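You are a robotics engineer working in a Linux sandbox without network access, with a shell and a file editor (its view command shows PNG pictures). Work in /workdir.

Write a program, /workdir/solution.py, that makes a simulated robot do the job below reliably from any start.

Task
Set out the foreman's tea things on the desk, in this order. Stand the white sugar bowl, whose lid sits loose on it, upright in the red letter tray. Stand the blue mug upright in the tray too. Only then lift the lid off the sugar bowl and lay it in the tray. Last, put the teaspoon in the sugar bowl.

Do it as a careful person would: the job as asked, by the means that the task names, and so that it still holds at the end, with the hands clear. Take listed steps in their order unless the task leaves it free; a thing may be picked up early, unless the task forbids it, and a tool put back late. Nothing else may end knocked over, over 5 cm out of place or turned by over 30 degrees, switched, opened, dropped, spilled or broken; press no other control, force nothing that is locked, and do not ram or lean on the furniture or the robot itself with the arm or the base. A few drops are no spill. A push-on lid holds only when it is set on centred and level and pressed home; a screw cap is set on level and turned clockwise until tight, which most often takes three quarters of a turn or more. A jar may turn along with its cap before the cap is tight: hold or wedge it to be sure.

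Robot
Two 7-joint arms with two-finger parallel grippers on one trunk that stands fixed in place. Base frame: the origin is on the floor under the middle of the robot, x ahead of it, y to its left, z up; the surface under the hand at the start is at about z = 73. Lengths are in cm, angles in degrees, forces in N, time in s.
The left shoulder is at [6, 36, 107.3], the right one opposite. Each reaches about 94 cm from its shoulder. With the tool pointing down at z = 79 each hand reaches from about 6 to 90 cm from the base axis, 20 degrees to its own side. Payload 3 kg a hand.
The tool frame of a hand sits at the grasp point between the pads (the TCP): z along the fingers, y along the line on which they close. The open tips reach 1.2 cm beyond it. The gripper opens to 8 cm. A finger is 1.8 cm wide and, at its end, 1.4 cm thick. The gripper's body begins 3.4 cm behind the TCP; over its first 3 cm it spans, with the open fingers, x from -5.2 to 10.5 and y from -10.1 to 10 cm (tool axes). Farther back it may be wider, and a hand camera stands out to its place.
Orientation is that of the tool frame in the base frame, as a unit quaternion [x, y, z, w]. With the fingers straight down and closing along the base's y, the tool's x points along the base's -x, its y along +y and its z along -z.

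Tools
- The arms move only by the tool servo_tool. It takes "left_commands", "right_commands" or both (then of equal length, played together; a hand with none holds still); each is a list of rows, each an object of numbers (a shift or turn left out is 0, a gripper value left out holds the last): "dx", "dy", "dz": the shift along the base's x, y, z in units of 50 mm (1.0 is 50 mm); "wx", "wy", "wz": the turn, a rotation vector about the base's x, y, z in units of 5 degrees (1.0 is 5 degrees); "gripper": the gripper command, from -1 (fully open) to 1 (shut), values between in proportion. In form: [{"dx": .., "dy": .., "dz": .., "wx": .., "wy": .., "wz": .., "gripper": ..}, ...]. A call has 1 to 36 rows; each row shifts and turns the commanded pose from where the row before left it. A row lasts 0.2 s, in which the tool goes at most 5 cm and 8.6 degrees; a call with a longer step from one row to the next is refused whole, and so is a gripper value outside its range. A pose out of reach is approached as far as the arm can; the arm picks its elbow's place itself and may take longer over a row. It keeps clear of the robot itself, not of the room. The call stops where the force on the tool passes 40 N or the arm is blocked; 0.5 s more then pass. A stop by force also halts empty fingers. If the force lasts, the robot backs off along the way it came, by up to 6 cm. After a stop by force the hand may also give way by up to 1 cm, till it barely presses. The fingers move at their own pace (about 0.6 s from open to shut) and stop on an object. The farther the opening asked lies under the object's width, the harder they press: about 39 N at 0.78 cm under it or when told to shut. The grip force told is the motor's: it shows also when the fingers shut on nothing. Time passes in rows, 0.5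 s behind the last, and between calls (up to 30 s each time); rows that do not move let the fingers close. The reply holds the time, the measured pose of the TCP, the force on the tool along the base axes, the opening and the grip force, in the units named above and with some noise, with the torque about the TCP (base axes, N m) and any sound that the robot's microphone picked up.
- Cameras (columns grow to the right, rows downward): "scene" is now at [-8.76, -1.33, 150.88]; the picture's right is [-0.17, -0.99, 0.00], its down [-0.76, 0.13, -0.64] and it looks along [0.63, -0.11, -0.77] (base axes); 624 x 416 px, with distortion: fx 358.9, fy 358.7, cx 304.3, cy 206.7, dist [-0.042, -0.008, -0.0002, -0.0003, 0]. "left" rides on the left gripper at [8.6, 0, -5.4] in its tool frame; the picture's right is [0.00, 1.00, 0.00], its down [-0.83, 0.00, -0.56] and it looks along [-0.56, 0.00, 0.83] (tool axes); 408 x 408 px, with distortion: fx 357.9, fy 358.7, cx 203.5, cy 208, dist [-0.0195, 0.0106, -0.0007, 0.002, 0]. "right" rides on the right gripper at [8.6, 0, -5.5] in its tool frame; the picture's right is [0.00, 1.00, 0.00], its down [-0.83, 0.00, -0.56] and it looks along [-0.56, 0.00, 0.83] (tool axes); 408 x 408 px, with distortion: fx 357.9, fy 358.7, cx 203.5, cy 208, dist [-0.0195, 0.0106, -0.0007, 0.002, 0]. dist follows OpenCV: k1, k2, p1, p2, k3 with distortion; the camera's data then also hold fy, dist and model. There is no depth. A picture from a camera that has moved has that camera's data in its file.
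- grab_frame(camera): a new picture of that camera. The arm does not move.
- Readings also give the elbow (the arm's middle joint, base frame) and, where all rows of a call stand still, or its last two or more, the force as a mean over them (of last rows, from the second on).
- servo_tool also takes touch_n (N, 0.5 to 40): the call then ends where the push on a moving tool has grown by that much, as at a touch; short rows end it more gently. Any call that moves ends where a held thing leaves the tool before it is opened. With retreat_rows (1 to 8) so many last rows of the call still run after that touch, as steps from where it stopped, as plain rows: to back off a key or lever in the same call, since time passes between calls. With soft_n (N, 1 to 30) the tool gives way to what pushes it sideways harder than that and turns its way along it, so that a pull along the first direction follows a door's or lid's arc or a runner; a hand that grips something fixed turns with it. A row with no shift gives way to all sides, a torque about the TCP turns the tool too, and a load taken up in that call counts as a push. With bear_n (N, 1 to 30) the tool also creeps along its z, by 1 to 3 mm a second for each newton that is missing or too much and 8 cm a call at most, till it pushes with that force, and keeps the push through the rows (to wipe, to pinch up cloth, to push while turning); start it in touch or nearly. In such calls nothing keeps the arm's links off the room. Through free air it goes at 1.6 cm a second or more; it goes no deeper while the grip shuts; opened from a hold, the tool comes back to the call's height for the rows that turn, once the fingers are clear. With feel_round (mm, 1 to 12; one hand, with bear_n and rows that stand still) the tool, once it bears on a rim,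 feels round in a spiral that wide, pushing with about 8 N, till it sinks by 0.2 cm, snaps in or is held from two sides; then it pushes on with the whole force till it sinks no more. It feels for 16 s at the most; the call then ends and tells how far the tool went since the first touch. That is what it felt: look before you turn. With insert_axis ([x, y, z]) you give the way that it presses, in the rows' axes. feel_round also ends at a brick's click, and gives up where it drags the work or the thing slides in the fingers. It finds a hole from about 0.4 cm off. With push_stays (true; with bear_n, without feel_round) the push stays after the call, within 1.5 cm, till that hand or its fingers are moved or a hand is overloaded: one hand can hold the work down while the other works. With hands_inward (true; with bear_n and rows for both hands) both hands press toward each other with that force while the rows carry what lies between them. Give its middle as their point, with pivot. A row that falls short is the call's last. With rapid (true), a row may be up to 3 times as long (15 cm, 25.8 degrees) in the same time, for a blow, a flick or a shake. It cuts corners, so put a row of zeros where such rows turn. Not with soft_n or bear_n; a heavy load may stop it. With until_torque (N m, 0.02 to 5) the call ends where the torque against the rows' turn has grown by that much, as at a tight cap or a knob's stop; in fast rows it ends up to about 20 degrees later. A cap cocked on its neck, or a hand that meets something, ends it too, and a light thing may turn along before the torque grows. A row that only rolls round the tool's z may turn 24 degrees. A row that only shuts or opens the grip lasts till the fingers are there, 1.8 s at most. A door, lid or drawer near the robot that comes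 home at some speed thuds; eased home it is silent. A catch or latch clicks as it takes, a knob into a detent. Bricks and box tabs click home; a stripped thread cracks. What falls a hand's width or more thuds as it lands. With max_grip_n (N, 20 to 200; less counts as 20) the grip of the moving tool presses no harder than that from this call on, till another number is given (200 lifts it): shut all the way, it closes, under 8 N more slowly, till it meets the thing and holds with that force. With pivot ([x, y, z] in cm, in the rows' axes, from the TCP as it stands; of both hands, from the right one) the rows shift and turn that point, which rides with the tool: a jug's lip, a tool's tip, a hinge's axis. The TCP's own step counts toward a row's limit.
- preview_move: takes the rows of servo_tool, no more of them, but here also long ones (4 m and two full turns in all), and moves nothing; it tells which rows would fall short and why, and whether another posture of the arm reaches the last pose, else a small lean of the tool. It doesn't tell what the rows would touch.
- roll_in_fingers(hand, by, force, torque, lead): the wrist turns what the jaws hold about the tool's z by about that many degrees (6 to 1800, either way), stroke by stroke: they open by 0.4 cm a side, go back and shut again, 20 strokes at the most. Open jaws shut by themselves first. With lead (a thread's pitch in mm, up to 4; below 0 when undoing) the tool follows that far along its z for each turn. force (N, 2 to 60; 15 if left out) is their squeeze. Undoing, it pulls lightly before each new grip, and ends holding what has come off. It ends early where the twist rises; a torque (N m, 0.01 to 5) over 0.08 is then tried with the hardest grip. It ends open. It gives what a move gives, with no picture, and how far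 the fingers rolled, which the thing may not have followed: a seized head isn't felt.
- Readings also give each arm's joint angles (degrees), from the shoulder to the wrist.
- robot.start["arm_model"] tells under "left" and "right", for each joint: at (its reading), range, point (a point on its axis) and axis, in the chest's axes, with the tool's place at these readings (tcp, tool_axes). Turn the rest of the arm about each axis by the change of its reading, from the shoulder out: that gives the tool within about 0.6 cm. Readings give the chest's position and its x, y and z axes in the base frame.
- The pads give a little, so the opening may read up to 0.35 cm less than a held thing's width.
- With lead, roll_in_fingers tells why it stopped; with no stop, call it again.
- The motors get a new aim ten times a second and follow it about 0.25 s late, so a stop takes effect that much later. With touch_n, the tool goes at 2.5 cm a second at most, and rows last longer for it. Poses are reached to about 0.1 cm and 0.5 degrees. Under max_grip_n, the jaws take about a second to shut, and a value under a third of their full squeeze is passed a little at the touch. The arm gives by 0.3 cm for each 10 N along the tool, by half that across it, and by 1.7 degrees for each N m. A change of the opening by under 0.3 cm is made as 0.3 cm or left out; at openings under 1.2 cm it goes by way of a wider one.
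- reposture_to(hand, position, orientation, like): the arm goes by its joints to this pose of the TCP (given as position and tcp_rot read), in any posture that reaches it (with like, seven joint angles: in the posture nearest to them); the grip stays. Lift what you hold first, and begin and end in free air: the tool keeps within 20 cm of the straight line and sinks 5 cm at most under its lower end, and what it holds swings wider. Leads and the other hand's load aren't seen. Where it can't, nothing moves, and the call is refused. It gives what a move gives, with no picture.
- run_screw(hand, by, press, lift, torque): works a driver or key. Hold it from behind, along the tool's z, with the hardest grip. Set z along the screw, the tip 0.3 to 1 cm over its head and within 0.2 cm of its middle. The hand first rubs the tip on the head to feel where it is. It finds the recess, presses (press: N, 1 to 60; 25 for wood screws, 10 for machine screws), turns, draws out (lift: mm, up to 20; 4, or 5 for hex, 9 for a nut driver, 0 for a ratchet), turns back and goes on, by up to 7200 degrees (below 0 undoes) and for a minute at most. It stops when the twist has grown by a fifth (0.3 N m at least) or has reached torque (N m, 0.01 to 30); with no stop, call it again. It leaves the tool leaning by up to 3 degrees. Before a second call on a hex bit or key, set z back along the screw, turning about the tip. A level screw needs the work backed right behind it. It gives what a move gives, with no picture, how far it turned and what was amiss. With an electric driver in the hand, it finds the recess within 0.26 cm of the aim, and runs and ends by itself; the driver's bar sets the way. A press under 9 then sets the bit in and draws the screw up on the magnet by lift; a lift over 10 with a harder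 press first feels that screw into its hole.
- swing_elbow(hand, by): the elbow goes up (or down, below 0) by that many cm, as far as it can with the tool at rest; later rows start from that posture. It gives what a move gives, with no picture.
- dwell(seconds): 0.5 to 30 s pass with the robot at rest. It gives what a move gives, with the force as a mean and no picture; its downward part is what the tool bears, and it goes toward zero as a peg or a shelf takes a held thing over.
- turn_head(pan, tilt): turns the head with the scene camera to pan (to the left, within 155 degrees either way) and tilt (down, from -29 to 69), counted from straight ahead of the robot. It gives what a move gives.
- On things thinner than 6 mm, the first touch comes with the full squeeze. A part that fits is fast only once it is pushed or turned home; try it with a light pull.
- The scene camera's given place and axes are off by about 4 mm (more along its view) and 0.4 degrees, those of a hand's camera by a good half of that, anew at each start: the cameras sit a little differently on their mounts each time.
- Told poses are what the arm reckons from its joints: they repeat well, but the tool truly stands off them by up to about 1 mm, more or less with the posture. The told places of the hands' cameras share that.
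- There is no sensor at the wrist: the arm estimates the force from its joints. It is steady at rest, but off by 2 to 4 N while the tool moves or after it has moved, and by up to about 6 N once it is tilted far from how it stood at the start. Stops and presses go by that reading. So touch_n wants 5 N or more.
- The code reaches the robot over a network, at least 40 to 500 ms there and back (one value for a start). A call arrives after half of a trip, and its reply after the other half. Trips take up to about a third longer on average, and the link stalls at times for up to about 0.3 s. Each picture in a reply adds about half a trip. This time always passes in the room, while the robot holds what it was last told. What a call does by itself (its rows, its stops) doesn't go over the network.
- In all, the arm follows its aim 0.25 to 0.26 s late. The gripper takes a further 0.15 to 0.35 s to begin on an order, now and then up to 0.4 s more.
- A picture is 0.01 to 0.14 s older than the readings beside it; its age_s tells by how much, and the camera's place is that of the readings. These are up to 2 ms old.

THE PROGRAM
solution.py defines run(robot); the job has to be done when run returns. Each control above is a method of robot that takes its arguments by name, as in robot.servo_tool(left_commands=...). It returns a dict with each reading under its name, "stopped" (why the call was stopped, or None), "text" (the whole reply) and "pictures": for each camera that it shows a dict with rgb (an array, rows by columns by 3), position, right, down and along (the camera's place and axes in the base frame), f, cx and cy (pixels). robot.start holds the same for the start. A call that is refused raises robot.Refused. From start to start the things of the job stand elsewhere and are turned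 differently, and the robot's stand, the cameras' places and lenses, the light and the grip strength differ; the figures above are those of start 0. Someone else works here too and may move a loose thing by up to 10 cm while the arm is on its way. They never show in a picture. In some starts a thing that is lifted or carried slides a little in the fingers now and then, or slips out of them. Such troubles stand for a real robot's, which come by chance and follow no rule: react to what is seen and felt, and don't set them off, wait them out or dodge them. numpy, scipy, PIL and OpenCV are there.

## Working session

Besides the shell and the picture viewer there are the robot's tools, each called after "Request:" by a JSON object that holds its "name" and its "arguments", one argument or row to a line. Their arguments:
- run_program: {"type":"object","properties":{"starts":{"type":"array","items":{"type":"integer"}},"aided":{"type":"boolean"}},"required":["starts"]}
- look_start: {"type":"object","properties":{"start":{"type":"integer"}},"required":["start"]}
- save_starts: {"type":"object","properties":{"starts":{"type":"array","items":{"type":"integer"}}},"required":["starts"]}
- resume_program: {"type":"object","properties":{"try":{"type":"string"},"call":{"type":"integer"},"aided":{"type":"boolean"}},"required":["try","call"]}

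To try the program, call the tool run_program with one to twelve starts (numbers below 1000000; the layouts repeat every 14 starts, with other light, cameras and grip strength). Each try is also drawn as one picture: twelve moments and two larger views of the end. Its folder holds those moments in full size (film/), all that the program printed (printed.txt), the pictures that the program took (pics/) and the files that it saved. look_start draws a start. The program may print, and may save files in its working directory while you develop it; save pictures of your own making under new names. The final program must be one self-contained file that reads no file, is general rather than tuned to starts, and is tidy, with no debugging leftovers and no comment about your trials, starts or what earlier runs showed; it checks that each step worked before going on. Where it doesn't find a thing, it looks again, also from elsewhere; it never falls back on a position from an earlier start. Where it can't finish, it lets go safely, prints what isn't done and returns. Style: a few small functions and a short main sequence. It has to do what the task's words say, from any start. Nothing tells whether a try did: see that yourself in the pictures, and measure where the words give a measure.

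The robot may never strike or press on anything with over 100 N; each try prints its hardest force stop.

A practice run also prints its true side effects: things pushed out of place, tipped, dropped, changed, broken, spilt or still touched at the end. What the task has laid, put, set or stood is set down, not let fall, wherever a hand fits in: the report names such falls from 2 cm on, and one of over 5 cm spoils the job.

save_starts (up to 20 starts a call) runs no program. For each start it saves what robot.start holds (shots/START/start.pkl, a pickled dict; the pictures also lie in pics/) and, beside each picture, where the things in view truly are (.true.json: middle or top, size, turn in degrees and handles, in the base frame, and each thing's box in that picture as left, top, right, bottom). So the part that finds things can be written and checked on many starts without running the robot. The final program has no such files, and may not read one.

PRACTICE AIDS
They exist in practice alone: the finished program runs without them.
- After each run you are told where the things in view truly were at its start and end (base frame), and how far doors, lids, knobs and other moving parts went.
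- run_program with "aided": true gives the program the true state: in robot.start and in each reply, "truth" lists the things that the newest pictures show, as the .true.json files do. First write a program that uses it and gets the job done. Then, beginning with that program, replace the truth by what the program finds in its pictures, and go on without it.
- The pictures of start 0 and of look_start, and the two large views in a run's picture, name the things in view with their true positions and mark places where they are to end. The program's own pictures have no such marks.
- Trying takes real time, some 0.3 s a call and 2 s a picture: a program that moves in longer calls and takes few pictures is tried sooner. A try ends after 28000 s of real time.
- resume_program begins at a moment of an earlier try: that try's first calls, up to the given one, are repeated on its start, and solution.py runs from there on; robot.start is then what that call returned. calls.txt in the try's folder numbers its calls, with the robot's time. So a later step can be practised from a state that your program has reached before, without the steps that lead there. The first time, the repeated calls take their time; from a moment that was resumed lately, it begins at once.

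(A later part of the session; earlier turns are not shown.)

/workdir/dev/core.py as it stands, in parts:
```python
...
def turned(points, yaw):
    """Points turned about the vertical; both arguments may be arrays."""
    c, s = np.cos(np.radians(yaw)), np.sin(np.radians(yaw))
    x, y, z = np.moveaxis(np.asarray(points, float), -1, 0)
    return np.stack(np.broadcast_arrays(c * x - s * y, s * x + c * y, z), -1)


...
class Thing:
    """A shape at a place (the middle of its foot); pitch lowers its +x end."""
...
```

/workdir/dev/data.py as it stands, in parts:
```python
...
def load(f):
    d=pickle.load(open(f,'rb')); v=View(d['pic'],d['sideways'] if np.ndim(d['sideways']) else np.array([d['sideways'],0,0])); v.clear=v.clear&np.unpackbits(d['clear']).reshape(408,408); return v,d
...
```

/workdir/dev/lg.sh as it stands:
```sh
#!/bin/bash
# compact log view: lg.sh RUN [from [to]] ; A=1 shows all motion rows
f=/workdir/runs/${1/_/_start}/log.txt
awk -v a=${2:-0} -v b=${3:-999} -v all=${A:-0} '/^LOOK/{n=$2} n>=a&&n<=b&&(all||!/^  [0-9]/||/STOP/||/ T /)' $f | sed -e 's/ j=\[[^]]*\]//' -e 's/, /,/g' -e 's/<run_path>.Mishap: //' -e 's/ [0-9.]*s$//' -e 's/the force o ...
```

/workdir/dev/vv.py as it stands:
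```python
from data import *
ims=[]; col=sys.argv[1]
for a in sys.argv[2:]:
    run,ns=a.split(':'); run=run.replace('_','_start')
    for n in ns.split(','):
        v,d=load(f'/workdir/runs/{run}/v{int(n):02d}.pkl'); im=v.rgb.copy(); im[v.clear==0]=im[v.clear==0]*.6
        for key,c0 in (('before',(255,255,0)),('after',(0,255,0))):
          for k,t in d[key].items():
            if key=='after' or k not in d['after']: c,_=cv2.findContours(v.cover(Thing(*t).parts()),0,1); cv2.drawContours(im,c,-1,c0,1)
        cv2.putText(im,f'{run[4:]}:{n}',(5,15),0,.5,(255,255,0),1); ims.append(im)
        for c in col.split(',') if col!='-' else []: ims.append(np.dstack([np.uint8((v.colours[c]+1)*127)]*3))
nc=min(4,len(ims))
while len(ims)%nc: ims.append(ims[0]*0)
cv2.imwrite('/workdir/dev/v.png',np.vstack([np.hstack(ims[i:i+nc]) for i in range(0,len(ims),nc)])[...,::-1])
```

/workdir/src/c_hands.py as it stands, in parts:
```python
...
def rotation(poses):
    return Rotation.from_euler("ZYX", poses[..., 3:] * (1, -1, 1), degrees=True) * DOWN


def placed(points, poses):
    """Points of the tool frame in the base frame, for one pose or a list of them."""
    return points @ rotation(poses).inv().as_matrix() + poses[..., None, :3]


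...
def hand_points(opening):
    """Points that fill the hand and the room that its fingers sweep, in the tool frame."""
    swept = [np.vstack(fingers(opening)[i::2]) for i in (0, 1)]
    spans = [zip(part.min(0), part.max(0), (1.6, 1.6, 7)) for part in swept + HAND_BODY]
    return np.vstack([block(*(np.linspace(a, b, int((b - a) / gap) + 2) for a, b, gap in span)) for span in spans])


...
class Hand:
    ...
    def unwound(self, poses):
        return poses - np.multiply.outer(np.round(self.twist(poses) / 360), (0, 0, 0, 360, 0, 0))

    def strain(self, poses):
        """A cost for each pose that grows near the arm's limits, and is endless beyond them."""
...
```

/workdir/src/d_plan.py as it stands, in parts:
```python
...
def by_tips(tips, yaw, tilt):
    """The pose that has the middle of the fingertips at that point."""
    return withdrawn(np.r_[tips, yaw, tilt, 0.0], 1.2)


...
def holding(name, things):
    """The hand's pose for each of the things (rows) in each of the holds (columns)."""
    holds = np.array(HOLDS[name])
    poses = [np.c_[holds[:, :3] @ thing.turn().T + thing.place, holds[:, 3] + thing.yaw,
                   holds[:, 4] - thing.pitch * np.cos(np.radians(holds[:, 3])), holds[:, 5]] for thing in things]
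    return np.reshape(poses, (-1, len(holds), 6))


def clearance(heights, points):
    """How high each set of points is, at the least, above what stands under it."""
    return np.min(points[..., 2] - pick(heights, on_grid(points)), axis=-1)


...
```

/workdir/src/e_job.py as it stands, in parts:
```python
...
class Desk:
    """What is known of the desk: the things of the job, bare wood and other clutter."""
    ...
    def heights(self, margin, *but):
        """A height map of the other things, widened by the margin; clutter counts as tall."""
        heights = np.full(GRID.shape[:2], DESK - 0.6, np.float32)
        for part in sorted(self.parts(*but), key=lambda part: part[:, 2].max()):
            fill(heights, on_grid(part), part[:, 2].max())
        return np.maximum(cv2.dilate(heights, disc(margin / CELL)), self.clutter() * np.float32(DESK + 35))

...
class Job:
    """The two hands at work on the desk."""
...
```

```bash
cd /workdir && A=1 dev/lg.sh 019_19 10 13 | head -40; echo; dev/lg.sh 019_24 9 14; cd dev; python3 vv.py - 019_24:1,11,12,13
```

```text
LOOK 10 0.5s | mug q0.45 e=[0.14,-0.04] 1
PLAN mug right c=-0.6 h=16 g=[55.9,9.3,80.7,95.6,0.0] r=[61.3,-19.7,81.1,50.0,0.0] goal=[64.1,-22.1,73.4],40
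  91.1 r n=2  [55.88,9.36,86.12,96.0,-0.31,0.34] F=[0.5,1.4,0.5] w=3.58  
LOOK 11 0.5s | mug q0.40 e=[0.08,-0.11] 11
PLAN mug right c=1.0 h=8 g=[55.8,9.8,80.7,86.2,0.0] r=[62.3,-18.9,81.1,30.0,0.0] goal=[64.1,-22.1,73.4],40
  93.6 r n=2  [55.83,9.9,86.17,86.44,-0.33,0.31] F=[-0.2,-0.1,0.3] w=3.58  
  96.5 r n=11 T [55.86,9.83,80.61,86.6,-0.33,0.31] F=[-0.7,0.4,0.7] w=3.58  
  98.2 r n=4  [55.86,9.84,80.63,86.6,-0.33,0.31] F=[-0.7,0.4,0.7] w=1.29  
  100.0 r n=4  [55.88,9.89,80.72,86.6,-0.32,-0.17] F=[0.6,1.7,4.4] w=0.49  
HELD mug [59.7,11.4,79.2] 82.0 tilt 2 foot 74.3
  101.3 r n=3  [55.85,9.9,82.16,86.6,-0.34,0.48] F=[-0.5,1.5,-4.8] w=0.49  
PLAN mug right c=1.7 h=8 g=[55.8,9.8,80.7,86.2,0.0] r=[62.3,-18.9,81.1,30.0,0.0] goal=[64.1,-22.1,73.4],40
HELD mug [39.2,6.4,13.9] 130.0 tilt 160 foot 7.2
  103.6 r n=11  [58.18,-0.39,92.19,66.01,0.06,0.1] F=[-1.2,4.8,-0.8] w=0.0 STOP the held thing left the tool
MISHAP stopped in row 5 (right hand): the held thing left the tool
HELD mug [-5816.2,135.2,-6004.0] 134.0 tilt 161 foot -6010.8
  105.1 r n=4  [58.18,-0.39,92.2,66.17,-0.03,0.16] F=[-0.9,3.2,-0.1] w=0.0  
   TEXT joints allow a turn about the tool's z of: [180.0,-210.0] / chest position: [0.0,0.0,107.31] / chest axes: [[1.0,0.0,0.0],[0.0,1.0,0.0],[0.0,0.0,1.0]] / head pan,tilt: [-12.4,44.8] /
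RELEASE mug
HELD mug [-5816.2,135.2,-6004.0] 134.0 tilt 161 foot -6010.8
  107.1 r n=4  [58.18,-0.39,92.21,66.17,-0.03,0.16] F=[-0.9,3.2,-0.1] w=3.6  
  108.6 r n=4  [58.12,-0.42,99.18,66.17,-0.03,0.16] F=[-0.9,1.6,-2.2] w=3.6  
  111.3 r n=10  [51.91,-17.07,116.03,0.0,-0.0,0.34] F=[-0.1,3.2,-0.9] w=3.6  
LOOK 12 1.8s LOST ['mug']
  114.9 r n=6  [52.37,-4.35,97.97,34.69,0.03,0.11] F=[0.1,0.8,-1.4] w=3.6  
LOOK 13 1.2s | lidded bowl q0.64 e=[0.13,-0.0] LOST ['mug']
  119.7 r n=13  [34.88,-48.02,108.01,0.11,0.46,0.46] F=[0.3,2.7,-0.6] w=3.6  
  121.5 l n=6  [54.01,44.99,115.95,0.0,-0.23,0.0] F=[-2.8,-1.2,-0.7] w=7.99  

LOOK 9
PLAN mug left c=9.4 h=58 g=[90.8,37.7,81.4,11.1,25.0] r=[58.9,-20.4,81.8,10.0,25.0] goal=[60.1,-24.0,73.4],260
LOOK 10 0.5s | mug q0.30 e=[-0.12,-0.13] -1
PLAN mug left c=8.1 h=58 g=[91.2,38.2,81.4,11.1,25.0] r=[58.9,-20.4,81.8,10.0,25.0] goal=[60.1,-24.0,73.4],260
MOVED mug [92.3,32.9,77.7] -98.0 -> [94.8,38.6,77.7] -99.0 tilt 0
LOOK 11 1.4s | mug q0.06 e=[-0.36,-0.38] 2
PLAN mug left c=13.3 h=59 g=[93.2,43.6,81.7,12.9,35.0] r=[58.8,-20.5,82.1,10.0,35.0] goal=[60.1,-24.0,73.4],260
MOVED mug [94.8,38.6,77.7] -99.0 -> [96.0,41.5,77.7] -98.0 tilt 0
LOOK 12 0.9s | mug q0.23 e=[-0.27,-0.06] -0
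MISHAP there is no room for the hand
LOOK 13 1.0s LOST ['mug']
LOOK 14 1.1s | mug q0.45 e=[0.06,-0.4] -3
MISHAP there is no room for the hand
```

View /workdir/dev/v.png

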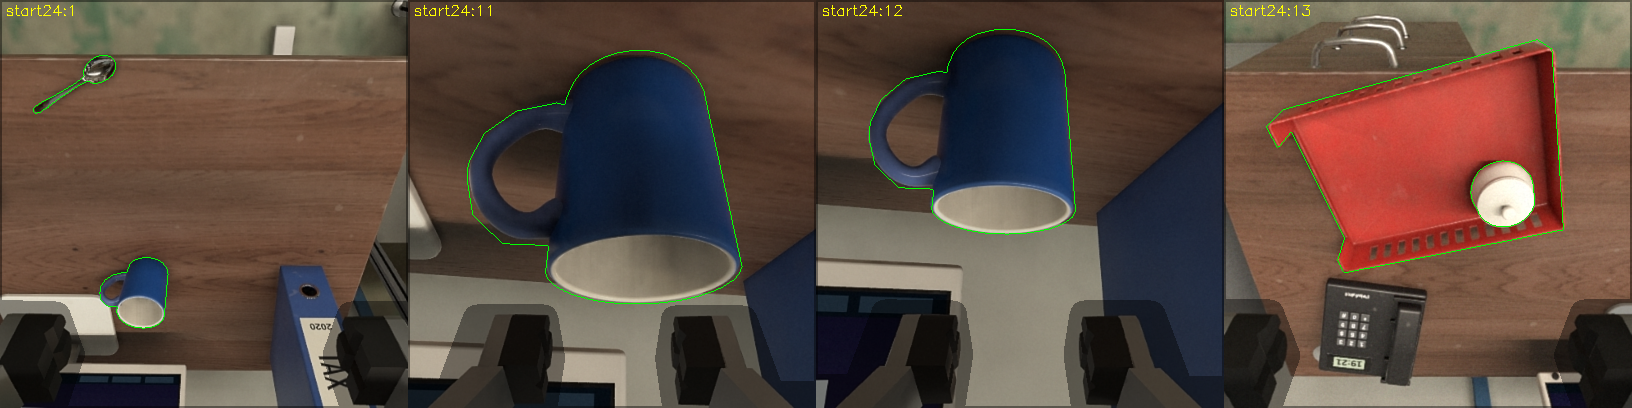

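```bash
cd /workdir && for f in runs/0{07,08,09,1}*_start*/log.txt; do grep -q FAULT $f || { r=$(echo $f | cut -d/ -f2); grep -B1 'left the tool\|^MISHAP.*\(slid\|slipped\|dropped\)' $f | grep -v '^--' | grep -v '^MISHAP.*stopped' | sed -e 's/ j=.*STOP/ STOP/' -e 's/, /,/g' -e 's/ F=[^ ]*//' | cut -c1-95 | sed "s/^/$r /" | grep -v 'left the tool;.*measured one$'; }; done | awk '!s[$0]++' | tail -50; ls -d runs/0{07,08,09,17,18,19}_start* | wc -l; grep -B2 'MISHAP.*fell short' runs/019_start19/log.txt | cut -c1-200 | head; cd dev; cat offl.py
```

```text
013_start8 MOVED lid [72.9,12.9,82.1] 177.0 -> [72.5,12.7,80.6] 175.0 tilt 0
013_start8   257.9 l n=4  [73.02,12.74,87.67,-60.26,-0.0,0.0] w=2.38 STOP the held thing left the tool; th
013_start8   310.1 l n=6 T [73.01,12.89,79.62,-60.0,-0.02,0.26] w=7.76 j=[13,49,8,86,-8,45,-36]  
013_start8   311.6 l n=3  [73.03,12.86,81.14,-59.9,0.04,0.16] w=6.75 STOP the held thing left the tool; th
014_start0   145.2 l n=4  [72.93,3.08,79.61,0.11,0.11,0.11] w=7.75 j=[23,56,5,73,-5,51,29]  
014_start0   147.2 l n=26  [70.85,3.03,83.1,0.11,-0.0,0.0] w=0.0 STOP the held thing left the tool; the co
014_start0 MOVED lid [73.1,3.1,80.6] -172.0 -> [72.6,2.3,80.6] -166.0 tilt 0
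014_start0   211.4 l n=26  [70.12,2.98,82.73,0.23,0.23,-0.12] w=0.42 STOP the held thing left the tool; th
014_start0   250.3 l n=4  [73.09,3.03,79.68,-0.23,-0.11,-0.11] w=7.67 j=[24,56,3,72,-3,51,28]  
014_start0   251.6 l n=26  [72.63,2.97,83.15,-0.23,0.0,-0.23] w=3.71 STOP the held thing left the tool; th
014_start4   31.9 l n=4  [73.03,12.97,79.36,-0.11,0.11,0.0] w=7.92 j=[14,49,5,86,-6,44,22]  
014_start4   34.0 l n=26  [70.89,13.01,82.72,-0.11,-0.11,-0.11] w=1.69 STOP the held thing left the tool; 
014_start4   95.8 l n=4  [73.03,13.02,79.66,-0.0,0.11,0.11] w=7.78 j=[16,49,4,87,-4,45,21]  
014_start4   97.7 l n=26  [72.64,12.97,83.23,0.0,-0.0,0.23] w=1.84 STOP the held thing left the tool; the 
014_start4 MOVED lid [72.9,13.0,80.6] 179.0 -> [73.9,13.8,80.6] -178.0 tilt 0
014_start4   333.9 l n=26  [69.9,12.95,82.8,0.23,0.11,0.11] w=3.46 STOP the held thing left the tool; the 
014_start4 MOVED lid [73.0,13.2,80.6] -178.0 -> [71.0,12.8,80.6] -168.0 tilt 0
014_start4   420.8 l n=26  [68.34,12.98,82.64,-0.34,0.34,-0.34] w=1.94 STOP the held thing left the tool; 
014_start4   523.9 l n=4  [73.04,12.99,79.2,0.34,0.12,0.34] w=7.88 j=[18,49,2,86,-2,44,20]  
014_start4   525.2 l n=26  [72.87,13.04,82.66,0.34,0.23,0.23] w=4.0 STOP the held thing left the tool; the
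014_start4   559.1 l n=4  [72.97,13.13,79.7,-0.11,-0.0,-0.0] w=7.67 j=[18,49,2,87,-2,44,20]  
014_start4   561.1 l n=26  [70.7,13.01,83.23,-0.11,0.23,0.0] w=1.01 STOP the held thing left the tool; the
014_start4   600.6 l n=4  [73.1,13.09,79.22,-0.11,0.11,-0.11] w=7.88 j=[17,49,2,86,-2,44,20]  
014_start4   602.2 l n=26  [71.57,12.92,82.66,0.0,0.23,-0.11] w=3.67 STOP the held thing left the tool; th
014_start4 MOVED lid [73.0,13.1,80.6] -167.0 -> [78.3,16.6,77.0] -168.0 tilt 67
014_start4   689.9 l n=26  [71.38,13.01,83.18,0.23,-0.0,-0.11] w=2.66 STOP the held thing left the tool; t
014_start8 MOVED lid [73.0,13.0,81.0] 180.0 -> [68.9,13.0,80.6] 179.0 tilt 0
014_start8   22.9 l n=26  [69.57,13.93,83.24,-0.11,-0.0,-0.0] w=7.0 STOP the held thing left the tool; the
014_start8   449.0 l n=4  [73.02,13.05,79.14,0.11,-0.0,-0.11] w=7.9 j=[17,49,3,86,-3,44,20]  
014_start8   450.7 l n=26  [72.16,12.99,82.63,0.11,0.11,-0.11] w=1.88 STOP the held thing left the tool; t
014_start8 MOVED lid [73.1,13.0,80.6] 166.0 -> [71.6,13.0,80.6] 167.0 tilt 0
014_start8   534.9 l n=26  [68.61,12.98,82.72,0.23,0.34,-0.0] w=2.97 STOP the held thing left the tool; th
014_start8 MOVED lid [73.1,13.0,80.6] 167.0 -> [70.1,14.1,81.5] -159.0 tilt 33
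014_start8   596.2 l n=26  [68.89,13.59,83.24,0.11,0.23,-0.0] w=6.66 STOP the held thing left the tool; th
014_start8 MOVED lid [73.0,12.8,83.5] -146.0 -> [73.5,13.4,81.6] -151.0 tilt 22
014_start8   647.6 l n=4  [73.07,12.91,80.97,-0.23,0.0,-0.23] w=6.83 STOP the held thing left the tool; th
015_start9 HELD bowl [73.0,8.0,76.2] -179.0 tilt 0 foot 73.0
015_start9   55.4 l n=13  [72.87,7.88,90.3,44.39,10.1,-0.15] w=5.56 STOP the held thing left the tool; the
017_start14 LIDALONE True 7.74
017_start14 MISHAP <run_path>.Mishap: it dropped from under its lid
017_start8 HELD bowl [73.3,8.1,76.2] 179.0 tilt 0 foot 73.0
017_start8   86.2 r n=10  [74.08,-0.76,88.32,42.42,20.19,-0.18] w=1.62 STOP the held thing left the tool; 
018_start15 HELD spoon [76.5,26.6,73.7] 128.0 tilt 18 foot 72.6
018_start15   202.8 l n=10  [71.46,23.34,76.14,-67.16,-0.06,0.1] w=0.0 STOP the held thing left the tool; t
019_start19 HELD mug [39.2,6.4,13.9] 130.0 tilt 160 foot 7.2
019_start19   103.6 r n=11  [58.18,-0.39,92.19,66.01,0.06,0.1] w=0.0 STOP the held thing left the tool; the
019_start22   55.6 r n=3  [72.65,13.04,80.62,45.19,19.9,-0.17] w=7.7 j=[27,65,14,63,-14,34,-4]  
019_start22 MISHAP <run_path>.Mishap: it slid in the fingers
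019_start23 HELD bowl [73.3,8.2,76.2] -174.0 tilt 0 foot 73.0
019_start23   57.4 l n=27  [72.67,7.71,90.46,42.72,10.24,0.06] w=0.0 STOP the held thing left the tool; the
36
  390.3 l n=9  [35.47, 47.7, 107.79, 0.0, -0.0, 0.0] F=[-1.3, -1.0, -0.2] w=7.99 j=[-38, -45, 14, 156, 11, 68, -32]  
  393.7 r n=10  [52.05, -17.93, 116.14, -0.0, 0.11, 0.23] F=[0.9, 2.6, -2.5] w=3.6 j=[-3, -13, 22, 119, 5, 73, 17]  
MISHAP <run_path>.Mishap: the arm fell short
--
MISHAP <run_path>.Mishap: the mug is not to be seen
  498.5 l n=9  [35.52, 47.51, 107.61, -0.11, 0.23, -0.11] F=[-0.8, -0.1, -1.4] w=7.99 j=[-57, -51, 31, 156, 25, 72, -44]  
MISHAP <run_path>.Mishap: the arm fell short
import sys,pickle,time
sys.path.insert(0,'/workdir/dev')
from core import *
def true_thing(T,shape):
    n={'tray':'letter tray','mug':'mug','bowl':'sugar bowl','lid':'sugar bowl lid','spoon':'teaspoon'}[shape]
    t=T[n]; p=np.r_[t['centre'][:2],t['foot_top_z'][0]]
    if shape=='mug': p=p-turned((1.9,0,0),t['yaw'])
    return Thing(shape,p,t['yaw'])
class FR:
    start={'left_position':[35,48,108],'right_position':[35,-48,108],'left_tcp_rot':[0,1,0,0],'right_tcp_rot':[0,1,0,0],'left_grip_width':8,'right_grip_width':8}
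def survey(s,verbose=True):
    T=pickle.load(open(f'/workdir/runs/006_start{s}/truth.pkl','rb'))
    d=Desk(); vs=[]
    for n in ('l0','l1','r0','r1'):
        r=pickle.load(open(f'/workdir/runs/006_start{s}/g_{n}.pkl','rb'))
        class R2(FR):
            def grab_frame(self,camera): return r
        R2.start=dict(FR.start); hn='left' if n[0]=='l' else 'right'; R2.start[hn+'_position']=[54,{'l0':45,'l1':15,'r0':-10,'r1':-35}[n],116]; h=Hand(R2(),hn); t0=time.time(); v=h.view(); vs.append(v)
        seen=d.update(v); line=f'{s:2d} {n} {time.time()-t0:.1f}s'
        for k in sorted(seen):
            t=d.things[k]; tt=true_thing(T,k); e=t.place-tt.place
            line+=f' | {t.shape} {v.without(d.parts(k,"tray")).quality(t):.2f} {e[0]:.1f} {e[1]:.1f} {(t.yaw-tt.yaw+180)%360-180 if k!="bowl" else 0:.0f}'
        if verbose: print(line,list(d.lost))
    for v in vs: d.note_ground(v,True)
    return d,T
if __name__=='__main__':
    ims=[]
    for s in map(int,sys.argv[1:]):
        d,T=survey(s)
        pickle.dump(d,open(f'/workdir/dev/desk{s}.pkl','wb'))
        h=d.heights(0.1); im=np.dstack([np.clip((h-72)*20,0,255),d.bare*90,(h>100)*255]).astype(np.uint8)[::-1,::-1]
        ims.append(cv2.resize(im,None,fx=.66,fy=.66))
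    while len(ims)%3: ims.append(ims[0]*0)
    cv2.imwrite('/workdir/dev/v.png',np.vstack([np.hstack(ims[i:i+3]) for i in range(0,len(ims),3)]))
```

```bash
cd /workdir/dev && cat >> data.py <<'E'
def desk_of(run,n,key='after'):
    run='/workdir/runs/'+run.replace('_','_start'); D=pickle.load(open(run+'/desk.pkl','rb')); d=Desk(); sh=d.bare.shape
    d.bare,d.covered=[np.unpackbits(D[k])[:sh[0]*sh[1]].reshape(sh)>0 for k in('bare','covered')]
    d.things={k:Thing(*t) for k,t in pickle.load(open(f'{run}/v{n:02d}.pkl','rb'))[key].items()}; d.lost={}
    return d
class FR:
    start={'left_position':[35,48,108],'right_position':[35,-48,108],'left_tcp_rot':[0,1,0,0],'right_tcp_rot':[0,1,0,0],'left_grip_width':8,'right_grip_width':8}
def hands(): return list(Job(FR()).hands.values())
def picture(d,*but):
    h=d.heights(0.1,*but); return np.ascontiguousarray(np.dstack([np.clip((h-72)*20,0,255),d.bare*90,(h>100)*255]).astype(np.uint8))
E
cat > t1.py <<'E'
from data import *
d=desk_of('019_24',12); m=d.things['mug']; H=hands(); h=H[0]; print(m)
P=h.unwound(holding('mug',[m])[0]); s=h.strain(P); body=hand_points(3.6)
c=clearance(d.heights(.7,'mug'),placed(body,P))
for i in np.argsort(s)[:8]: print(np.round(P[i],1),round(s[i],1),round(c[i],1))
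im=picture(d)[::-1,::-1]; cv2.imwrite('v.png',im)
E
python3 t1.py; python3 - <<'E'
import pickle,glob
d=pickle.load(open('/workdir/shots/0/start.pkl','rb')); print(d['arm_model']['left'])
E
```

```text
Thing(shape='mug', place=array([95.9961222 , 43.32467639, 73.        ]), yaw=np.float64(261.75937500000003), pitch=0.0, seen_from=np.float64(24.627201213679747))
[  98.9   41.    80.7 -128.2    0.     0. ] inf -28.5
[  99.1   41.3   81.2 -128.2   15.     0. ] inf -28.2
[  99.2   41.4   81.4 -128.2   25.     0. ] inf -28.0
[  99.3   41.6   81.7 -128.2   35.     0. ] inf -28.3
[98.9 41.  80.7 51.8  0.   0. ] inf -28.5
[98.7 40.8 81.2 51.8 15.   0. ] inf -28.2
[98.6 40.6 81.4 51.8 25.   0. ] inf -28.0
[98.5 40.5 81.7 51.8 35.   0. ] inf -27.8
{'at': [7.35, 1.58, 4.64, 121.6, -0.16, 56.79, 12.05], 'range': [[-164.0, 164.0], [-99.0, 99.0], [-164.0, 164.0], [6.0, 174.0], [-164.0, 164.0], [-33.0, 179.0], [-209.0, 119.0]], 'point': [[6.0, 36.0, 0.0], [6.0, 36.0, 0.0], [6.87, 35.89, 31.59], [14.93, 34.17, 31.36], [50.78, 26.53, 17.25], [50.78, 26.53, 17.25], [59.39, 24.69, 6.56]], 'axis': [[0.0, 0.0, -1.0], [0.1279, 0.9918, 0.0], [-0.0274, 0.0035, -0.9996], [0.2077, 0.9782, -0.0022], [-0.8185, 0.1751, 0.5472], [0.2092, 0.9779, 0.0001], [-0.0005, 0.0, 1.0]], 'slides': [False, False, False, False, False, False, False], 'tcp': [59.4, 24.69, -3.44], 'tool_axes': [[-1.0, 0.0005, -0.0005], [0.0005, 1.0, 0.0], [0.0005, 0.0, -1.0]]}
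```

View /workdir/dev/v.png

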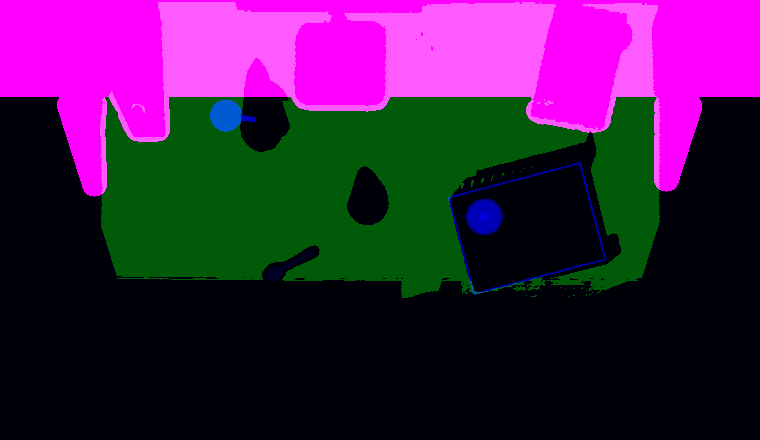

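```bash
cd /workdir/dev && cat > moves.py <<'E'
import glob,re,numpy as np
seen=set()
for f in sorted(glob.glob('/workdir/runs/0*/log.txt')):
    T=open(f).read()
    if 'FAULT' in T or f[14:17] in('010','011','012','013','014'): continue
    ev={}
    for l in T.splitlines():
        m=re.match(r'MOVED (\w+) (\[.*?\]) \S+ -> (\[.*?\]) \S+ tilt (\d+)',l)
        if m and m.group(1)!='lid':
            a,b=eval(m.group(2)),eval(m.group(3))
            if abs(a[2]-b[2])<.3: ev.setdefault(m.group(1),[]).append((a,b))
    for k,e in ev.items():
        a,b=np.array(e[0][0]),np.array(e[-1][1]); key=(f.split('_')[1],k)
        if np.linalg.norm(a-b)>3 and key not in seen: seen.add(key); print(f[14:-8],k,a[:2],b[:2],np.round(b-a,1)[:2])
E
python3 moves.py; cat > t1.py <<'E'
from data import *
h=hands()[0]
def span(poses):
    axis = rotation(poses).apply((0, 0, 1)); flange = poses[:, :3] - 20.7 * axis - h.shoulder
    outward = flange - axis * np.sum(flange * axis, 1, keepdims=True)
    return np.linalg.norm(flange - 8.8 * outward / np.linalg.norm(outward, axis=1, keepdims=True),axis=1)
m=Thing('mug',np.array([96.3,43.4,73]),0)
for tilt in (25,35,45,55,65):
    out=[]
    for a in range(90,151,10):
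        p=by_tips(m.place+turned((3.7,0,6.5+tilt/29),a+4.7),a+4.7-90,tilt); out.append(span(p[None])[0])
    print(tilt,np.round(out,1),np.round(p,1))
E
python3 t1.py
```

```text
009_start0 spoon [65.2 34.4] [64.7 27.4] [-0.5 -7. ]
009_start2 mug [88.1 41.2] [81.  42.1] [-7.1  0.9]
009_start4 bowl [67.4  5.3] [72.9  4.9] [ 5.5 -0.4]
017_start12 spoon [61.4 23.8] [64.7 29.7] [3.3 5.9]
017_start14 bowl [ 52.7 -10. ] [ 42.7 -15.1] [-10.   -5.1]
017_start16 mug [88.1 41.1] [80.7 37.8] [-7.4 -3.3]
018_start15 mug [76.1 48.8] [76.3 41.2] [ 0.2 -7.6]
018_start18 spoon [60.2  8.1] [59.1 14.1] [-1.1  6. ]
018_start19 mug [59.6 11.6] [62.3  5.7] [ 2.7 -5.9]
018_start4 spoon [60.2  8. ] [59.2 14.6] [-1.   6.6]
019_start18 mug [91.3 24.2] [85.2 20.9] [-6.1 -3.3]
019_start20 mug [67.3 37.7] [68.3 43.1] [1.  5.4]
019_start23 spoon [79.  34.8] [88.7 35.1] [9.7 0.3]
019_start24 mug [92.3 32.9] [96.  41.5] [3.7 8.6]
25 [74.2 73.7 73.3 73.3 73.5 74.  74.8] [92.7 44.5 81.4 64.7 25.   0. ]
35 [72.2 71.7 71.4 71.4 71.8 72.6 73.8] [92.7 44.4 81.7 64.7 35.   0. ]
45 [71.  70.5 70.1 70.1 70.5 71.5 73. ] [92.6 44.2 81.9 64.7 45.   0. ]
55 [70.7 70.1 69.5 69.3 69.7 70.9 72.6] [92.5 44.1 82.1 64.7 55.   0. ]
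65 [71.3 70.5 69.4 69.  69.3 70.6 72.6] [92.5 44.  82.2 64.7 65.   0. ]
```

```bash
cd /workdir && grep -h -B4 'MISHAP.*met something' runs/01[5-9]_start*/log.txt | grep -v '^LOOK\|^--\|^MISHAP' | sed -e 's/, /,/g' | cut -c1-200; grep -h -A3 'RELEASE' runs/019_start25/log.txt | head -0;  A=1 dev/lg.sh 019_22 6 6
```

```text
PLAN lid right c=0.7 h=0 g=[62.1,-10.1,82.6,90.0,0.0] r=[76.0,-19.1,76.8,60.0,0.0] goal=[76.0,-19.1,73.4],60 0.2s
  188.8 r n=1  [62.23,-10.2,86.45,90.16,0.08,0.24] F=[-1.7,-2.1,0.8] w=4.61 j=[21,28,4,112,-2,40,-64]  
  191.2 r n=8 T [62.24,-10.15,82.87,90.16,0.16,0.16] F=[-0.1,-1.0,2.1] w=4.61 j=[21,32,4,112,-3,36,-64] STOP the force on the tool changed by as much as w 
PLAN lid right c=-1.3 h=0 g=[62.3,-10.0,82.6,120.0,0.0] r=[76.0,-19.1,76.8,60.0,0.0] goal=[76.0,-19.1,73.4],60 0.3s
  205.9 r n=1  [62.22,-10.02,86.35,119.74,-0.3,-0.17] F=[0.7,-0.4,2.5] w=4.61 j=[19,28,6,112,-5,40,-92]  
  207.5 r n=8 T [62.22,-10.0,84.69,119.74,-0.35,-0.07] F=[-0.9,-0.4,2.2] w=4.57 j=[19,30,6,112,-5,38,-91] STOP the force on the tool changed by as much as w 
PLAN lid right c=-1.3 h=0 g=[61.8,-9.8,82.6,15.0,0.0] r=[76.0,-19.1,76.8,60.0,0.0] goal=[76.0,-19.1,73.4],60 0.3s
  222.5 r n=1  [61.87,-9.77,86.4,15.29,-0.03,-0.23] F=[1.8,-0.7,1.4] w=4.61 j=[29,28,-4,112,3,40,8]  
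  224.2 r n=8 T [61.93,-9.78,84.71,15.29,-0.14,-0.21] F=[0.7,-0.6,3.3] w=4.61 j=[29,30,-4,112,3,38,8] STOP the force on the tool changed by as much as w 
PLAN lid right c=-1.1 h=0 g=[62.4,-9.9,82.6,150.0,0.0] r=[76.0,-19.1,76.8,60.0,0.0] goal=[76.0,-19.1,73.4],60 0.3s
  239.4 r n=1  [62.32,-9.98,86.36,149.73,0.27,0.31] F=[0.3,-0.3,0.7] w=4.61 j=[17,29,8,111,-6,41,-121]  
  241.1 r n=8 T [62.34,-10.01,84.7,149.73,0.27,0.31] F=[-0.2,0.1,3.6] w=4.57 j=[17,31,8,111,-6,39,-121] STOP the force on the tool changed by as much as w 
PLAN lid right c=-1.0 h=0 g=[61.8,-9.6,82.6,-15.0,0.0] r=[76.0,-19.1,76.8,60.0,0.0] goal=[76.0,-19.1,73.4],60 0.4s
  256.4 r n=1  [61.9,-9.55,86.44,-14.82,-0.08,-0.24] F=[-0.5,-0.6,3.2] w=4.61 j=[32,28,-7,112,5,40,37]  
  258.1 r n=8 T [61.84,-9.55,84.71,-14.82,-0.07,-0.36] F=[-1.2,-0.6,1.5] w=4.61 j=[32,30,-7,112,5,38,37] STOP the force on the tool changed by as much as w 
PLAN lid right c=-0.6 h=1 g=[62.0,-10.0,82.6,105.0,10.0] r=[72.0,-18.8,76.8,80.0,10.0] goal=[72.0,-18.6,73.4],80 0.3s
  309.6 r n=1  [62.07,-10.07,86.63,105.09,9.98,-0.01] F=[0.8,-1.6,1.5] w=4.61 j=[9,28,15,114,5,38,-87]  
  311.9 r n=8 T [62.05,-10.06,83.07,105.07,10.0,0.15] F=[-1.9,-1.0,3.3] w=4.61 j=[9,32,14,113,4,34,-87] STOP the force on the tool changed by as much as w 
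PLAN lid right c=0.5 h=1 g=[62.2,-9.7,82.6,165.0,10.0] r=[72.0,-18.8,76.8,80.0,10.0] goal=[72.0,-18.6,73.4],80 0.4s
  343.4 r n=1  [62.16,-9.95,86.47,165.02,9.96,-0.08] F=[1.3,1.0,0.8] w=4.61 j=[7,33,18,105,-4,52,-139]  
  345.1 r n=8 T [62.16,-9.91,84.79,165.02,9.96,-0.08] F=[1.7,-0.9,2.5] w=4.61 j=[7,34,18,105,-5,50,-139] STOP the force on the tool changed by as much as w 
PLAN bowl right c=3.9 h=0 g=[75.5,-5.7,79.4,-60.0,0.0] r=[71.7,-17.7,79.8,60.0,0.0] goal=[71.7,-17.7,73.4],60 0.2s
  77.6 r n=1  [74.22,-3.59,86.21,-60.1,0.06,-0.1] F=[0.4,-0.4,-0.6] w=7.97 j=[25,52,1,71,-1,58,86]  
  81.3 r n=13 T [74.28,-3.44,80.19,-60.0,0.14,0.21] F=[0.6,-0.7,0.5] w=7.97 j=[25,58,1,69,-1,53,86] STOP the force on the tool changed by as much as w 
PLAN bowl right c=2.6 h=1 g=[75.3,-5.8,79.4,-75.0,10.0] r=[76.9,-16.9,79.8,40.0,10.0] goal=[77.0,-16.8,73.4],40 0.6s
  99.4 r n=1  [74.5,-3.32,86.06,-75.04,9.69,-0.37] F=[1.5,-0.1,-1.5] w=7.97 j=[32,55,-7,65,-4,63,105]  
  102.9 r n=13 T [74.54,-3.26,80.16,-74.89,9.71,-0.22] F=[2.8,-1.1,0.0] w=7.97 j=[32,61,-7,64,-4,58,105] STOP the force on the tool changed by as much as w 
PLAN bowl left c=2.4 h=2 g=[72.7,12.8,79.4,-60.0,20.0] r=[70.2,-13.1,79.8,-80.0,20.0] goal=[70.3,-13.5,73.4],280 0.3s
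  46.0 l n=1  [71.31,15.08,86.14,-60.07,19.75,0.12] F=[-0.7,-0.9,-0.8] w=8.01 j=[18,34,-1,106,30,28,-68]  
  49.5 l n=13 T [71.38,15.05,80.37,-59.97,19.76,0.1] F=[0.8,-0.4,0.2] w=8.01 j=[17,41,0,104,33,24,-72] STOP the force on the tool changed by as much as w 
PLAN bowl right c=-0.0 h=1 g=[72.9,3.0,79.4,45.0,10.0] r=[73.1,-27.0,79.8,60.0,10.0] goal=[73.2,-26.8,73.4],60 0.3s
  43.7 r n=1  [70.98,1.11,86.14,45.11,9.89,-0.13] F=[1.2,-0.6,-3.1] w=8.0 j=[17,46,15,85,-12,40,-10]  
  45.1 r n=13 T [71.03,1.07,85.23,45.11,9.89,-0.13] F=[-0.1,0.5,-1.2] w=8.0 j=[17,47,15,85,-12,40,-10] STOP the force on the tool changed by as much as w 
PLAN spoon right c=1.7 h=6 g=[62.6,2.2,74.5,119.2,-30.0] r=[75.1,-23.6,82.5,60.0,26.0] goal=[75.0,-23.8,79.5],240 0.4s
  276.2 r n=1  [62.52,2.25,78.31,119.12,-29.68,0.17] F=[-1.6,1.4,-5.3] w=7.97 j=[42,50,-2,86,-34,55,-56]  
  277.9 r n=7 T [62.47,2.28,76.65,119.29,-29.67,0.22] F=[-0.7,1.3,-2.7] w=7.97 j=[42,52,-2,86,-35,54,-55] STOP the force on the tool changed by as much as w 
LOOK 6 0.3s | lidded bowl q0.37 e=[0.04,0.08]
PLAN bowl right c=2.5 h=2 g=[72.6,13.1,79.4,45.0,20.0] r=[75.4,-13.9,79.8,40.0,20.0] goal=[75.7,-13.6,73.4],40
  43.9 r n=1  [70.83,11.27,86.33,44.72,19.87,0.17] F=[-0.2,1.0,1.9] w=7.99  
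  47.1 r n=13 T [70.81,11.18,79.94,44.72,19.87,0.17] F=[0.0,1.1,1.5] w=7.99  
  48.7 r n=5  [72.7,13.09,79.99,44.72,19.87,0.17] F=[1.0,-0.5,3.2] w=7.99  
  50.6 r n=6 T [72.72,13.0,79.22,44.65,19.89,-0.08] F=[0.3,-0.4,3.6] w=7.99  
  52.0 r n=4  [72.72,13.01,79.23,44.63,19.94,0.03] F=[0.4,-0.6,3.4] w=7.99  
  53.9 r n=4  [72.66,13.05,79.19,45.19,19.9,-0.17] F=[-1.4,0.4,2.5] w=7.92  
HELD bowl [72.9,13.3,77.1] -173.0 tilt 12 foot 72.7
  55.6 r n=3  [72.65,13.04,80.62,45.19,19.9,-0.17] F=[-0.1,-0.5,-2.3] w=7.7  
MISHAP it slid in the fingers
HELD bowl [72.9,13.3,77.1] -173.0 tilt 12 foot 72.7
  57.1 r n=4  [72.65,13.04,80.63,45.19,19.9,-0.17] F=[-0.1,-0.5,-2.2] w=7.7  
HELD bowl [72.9,13.3,77.1] -173.0 tilt 12 foot 72.7
LIDALONE False 7.7
HELD bowl [72.9,13.3,78.5] -173.0 tilt 12 foot 74.1
  58.5 r n=2  [72.64,13.08,82.01,45.13,19.78,-0.12] F=[-1.9,2.5,-1.6] w=7.7  
HELD bowl [72.9,13.3,78.5] -173.0 tilt 12 foot 74.1
LIDALONE False 7.7
HELD bowl [73.0,13.3,77.7] -173.0 tilt 12 foot 73.3
  59.8 r n=2 T [72.7,13.11,81.2,45.19,19.9,-0.17] F=[-0.4,2.3,-0.3] w=7.7  
HELD bowl [73.0,13.3,76.8] -173.0 tilt 12 foot 72.3
  62.0 r n=12 T [72.72,13.08,80.2,45.19,19.9,-0.17] F=[-0.2,0.8,-0.3] w=7.7 STOP touch
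RELEASE bowl
HELD bowl [72.4,12.7,76.2] -178.0 tilt 0 foot 73.0
  63.5 r n=4  [72.71,13.09,80.2,45.19,19.9,-0.17] F=[-0.9,1.3,2.1] w=7.99  
  65.1 r n=5  [70.84,11.16,80.64,45.19,19.9,-0.17] F=[-0.5,1.9,0.7] w=7.99  
  66.6 r n=4  [70.86,11.22,87.54,45.13,19.78,-0.12] F=[-0.5,1.0,1.4] w=7.99  
  69.9 r n=13  [51.97,-23.2,115.84,-0.23,0.11,0.11] F=[-0.9,2.7,0.4] w=7.99  
```

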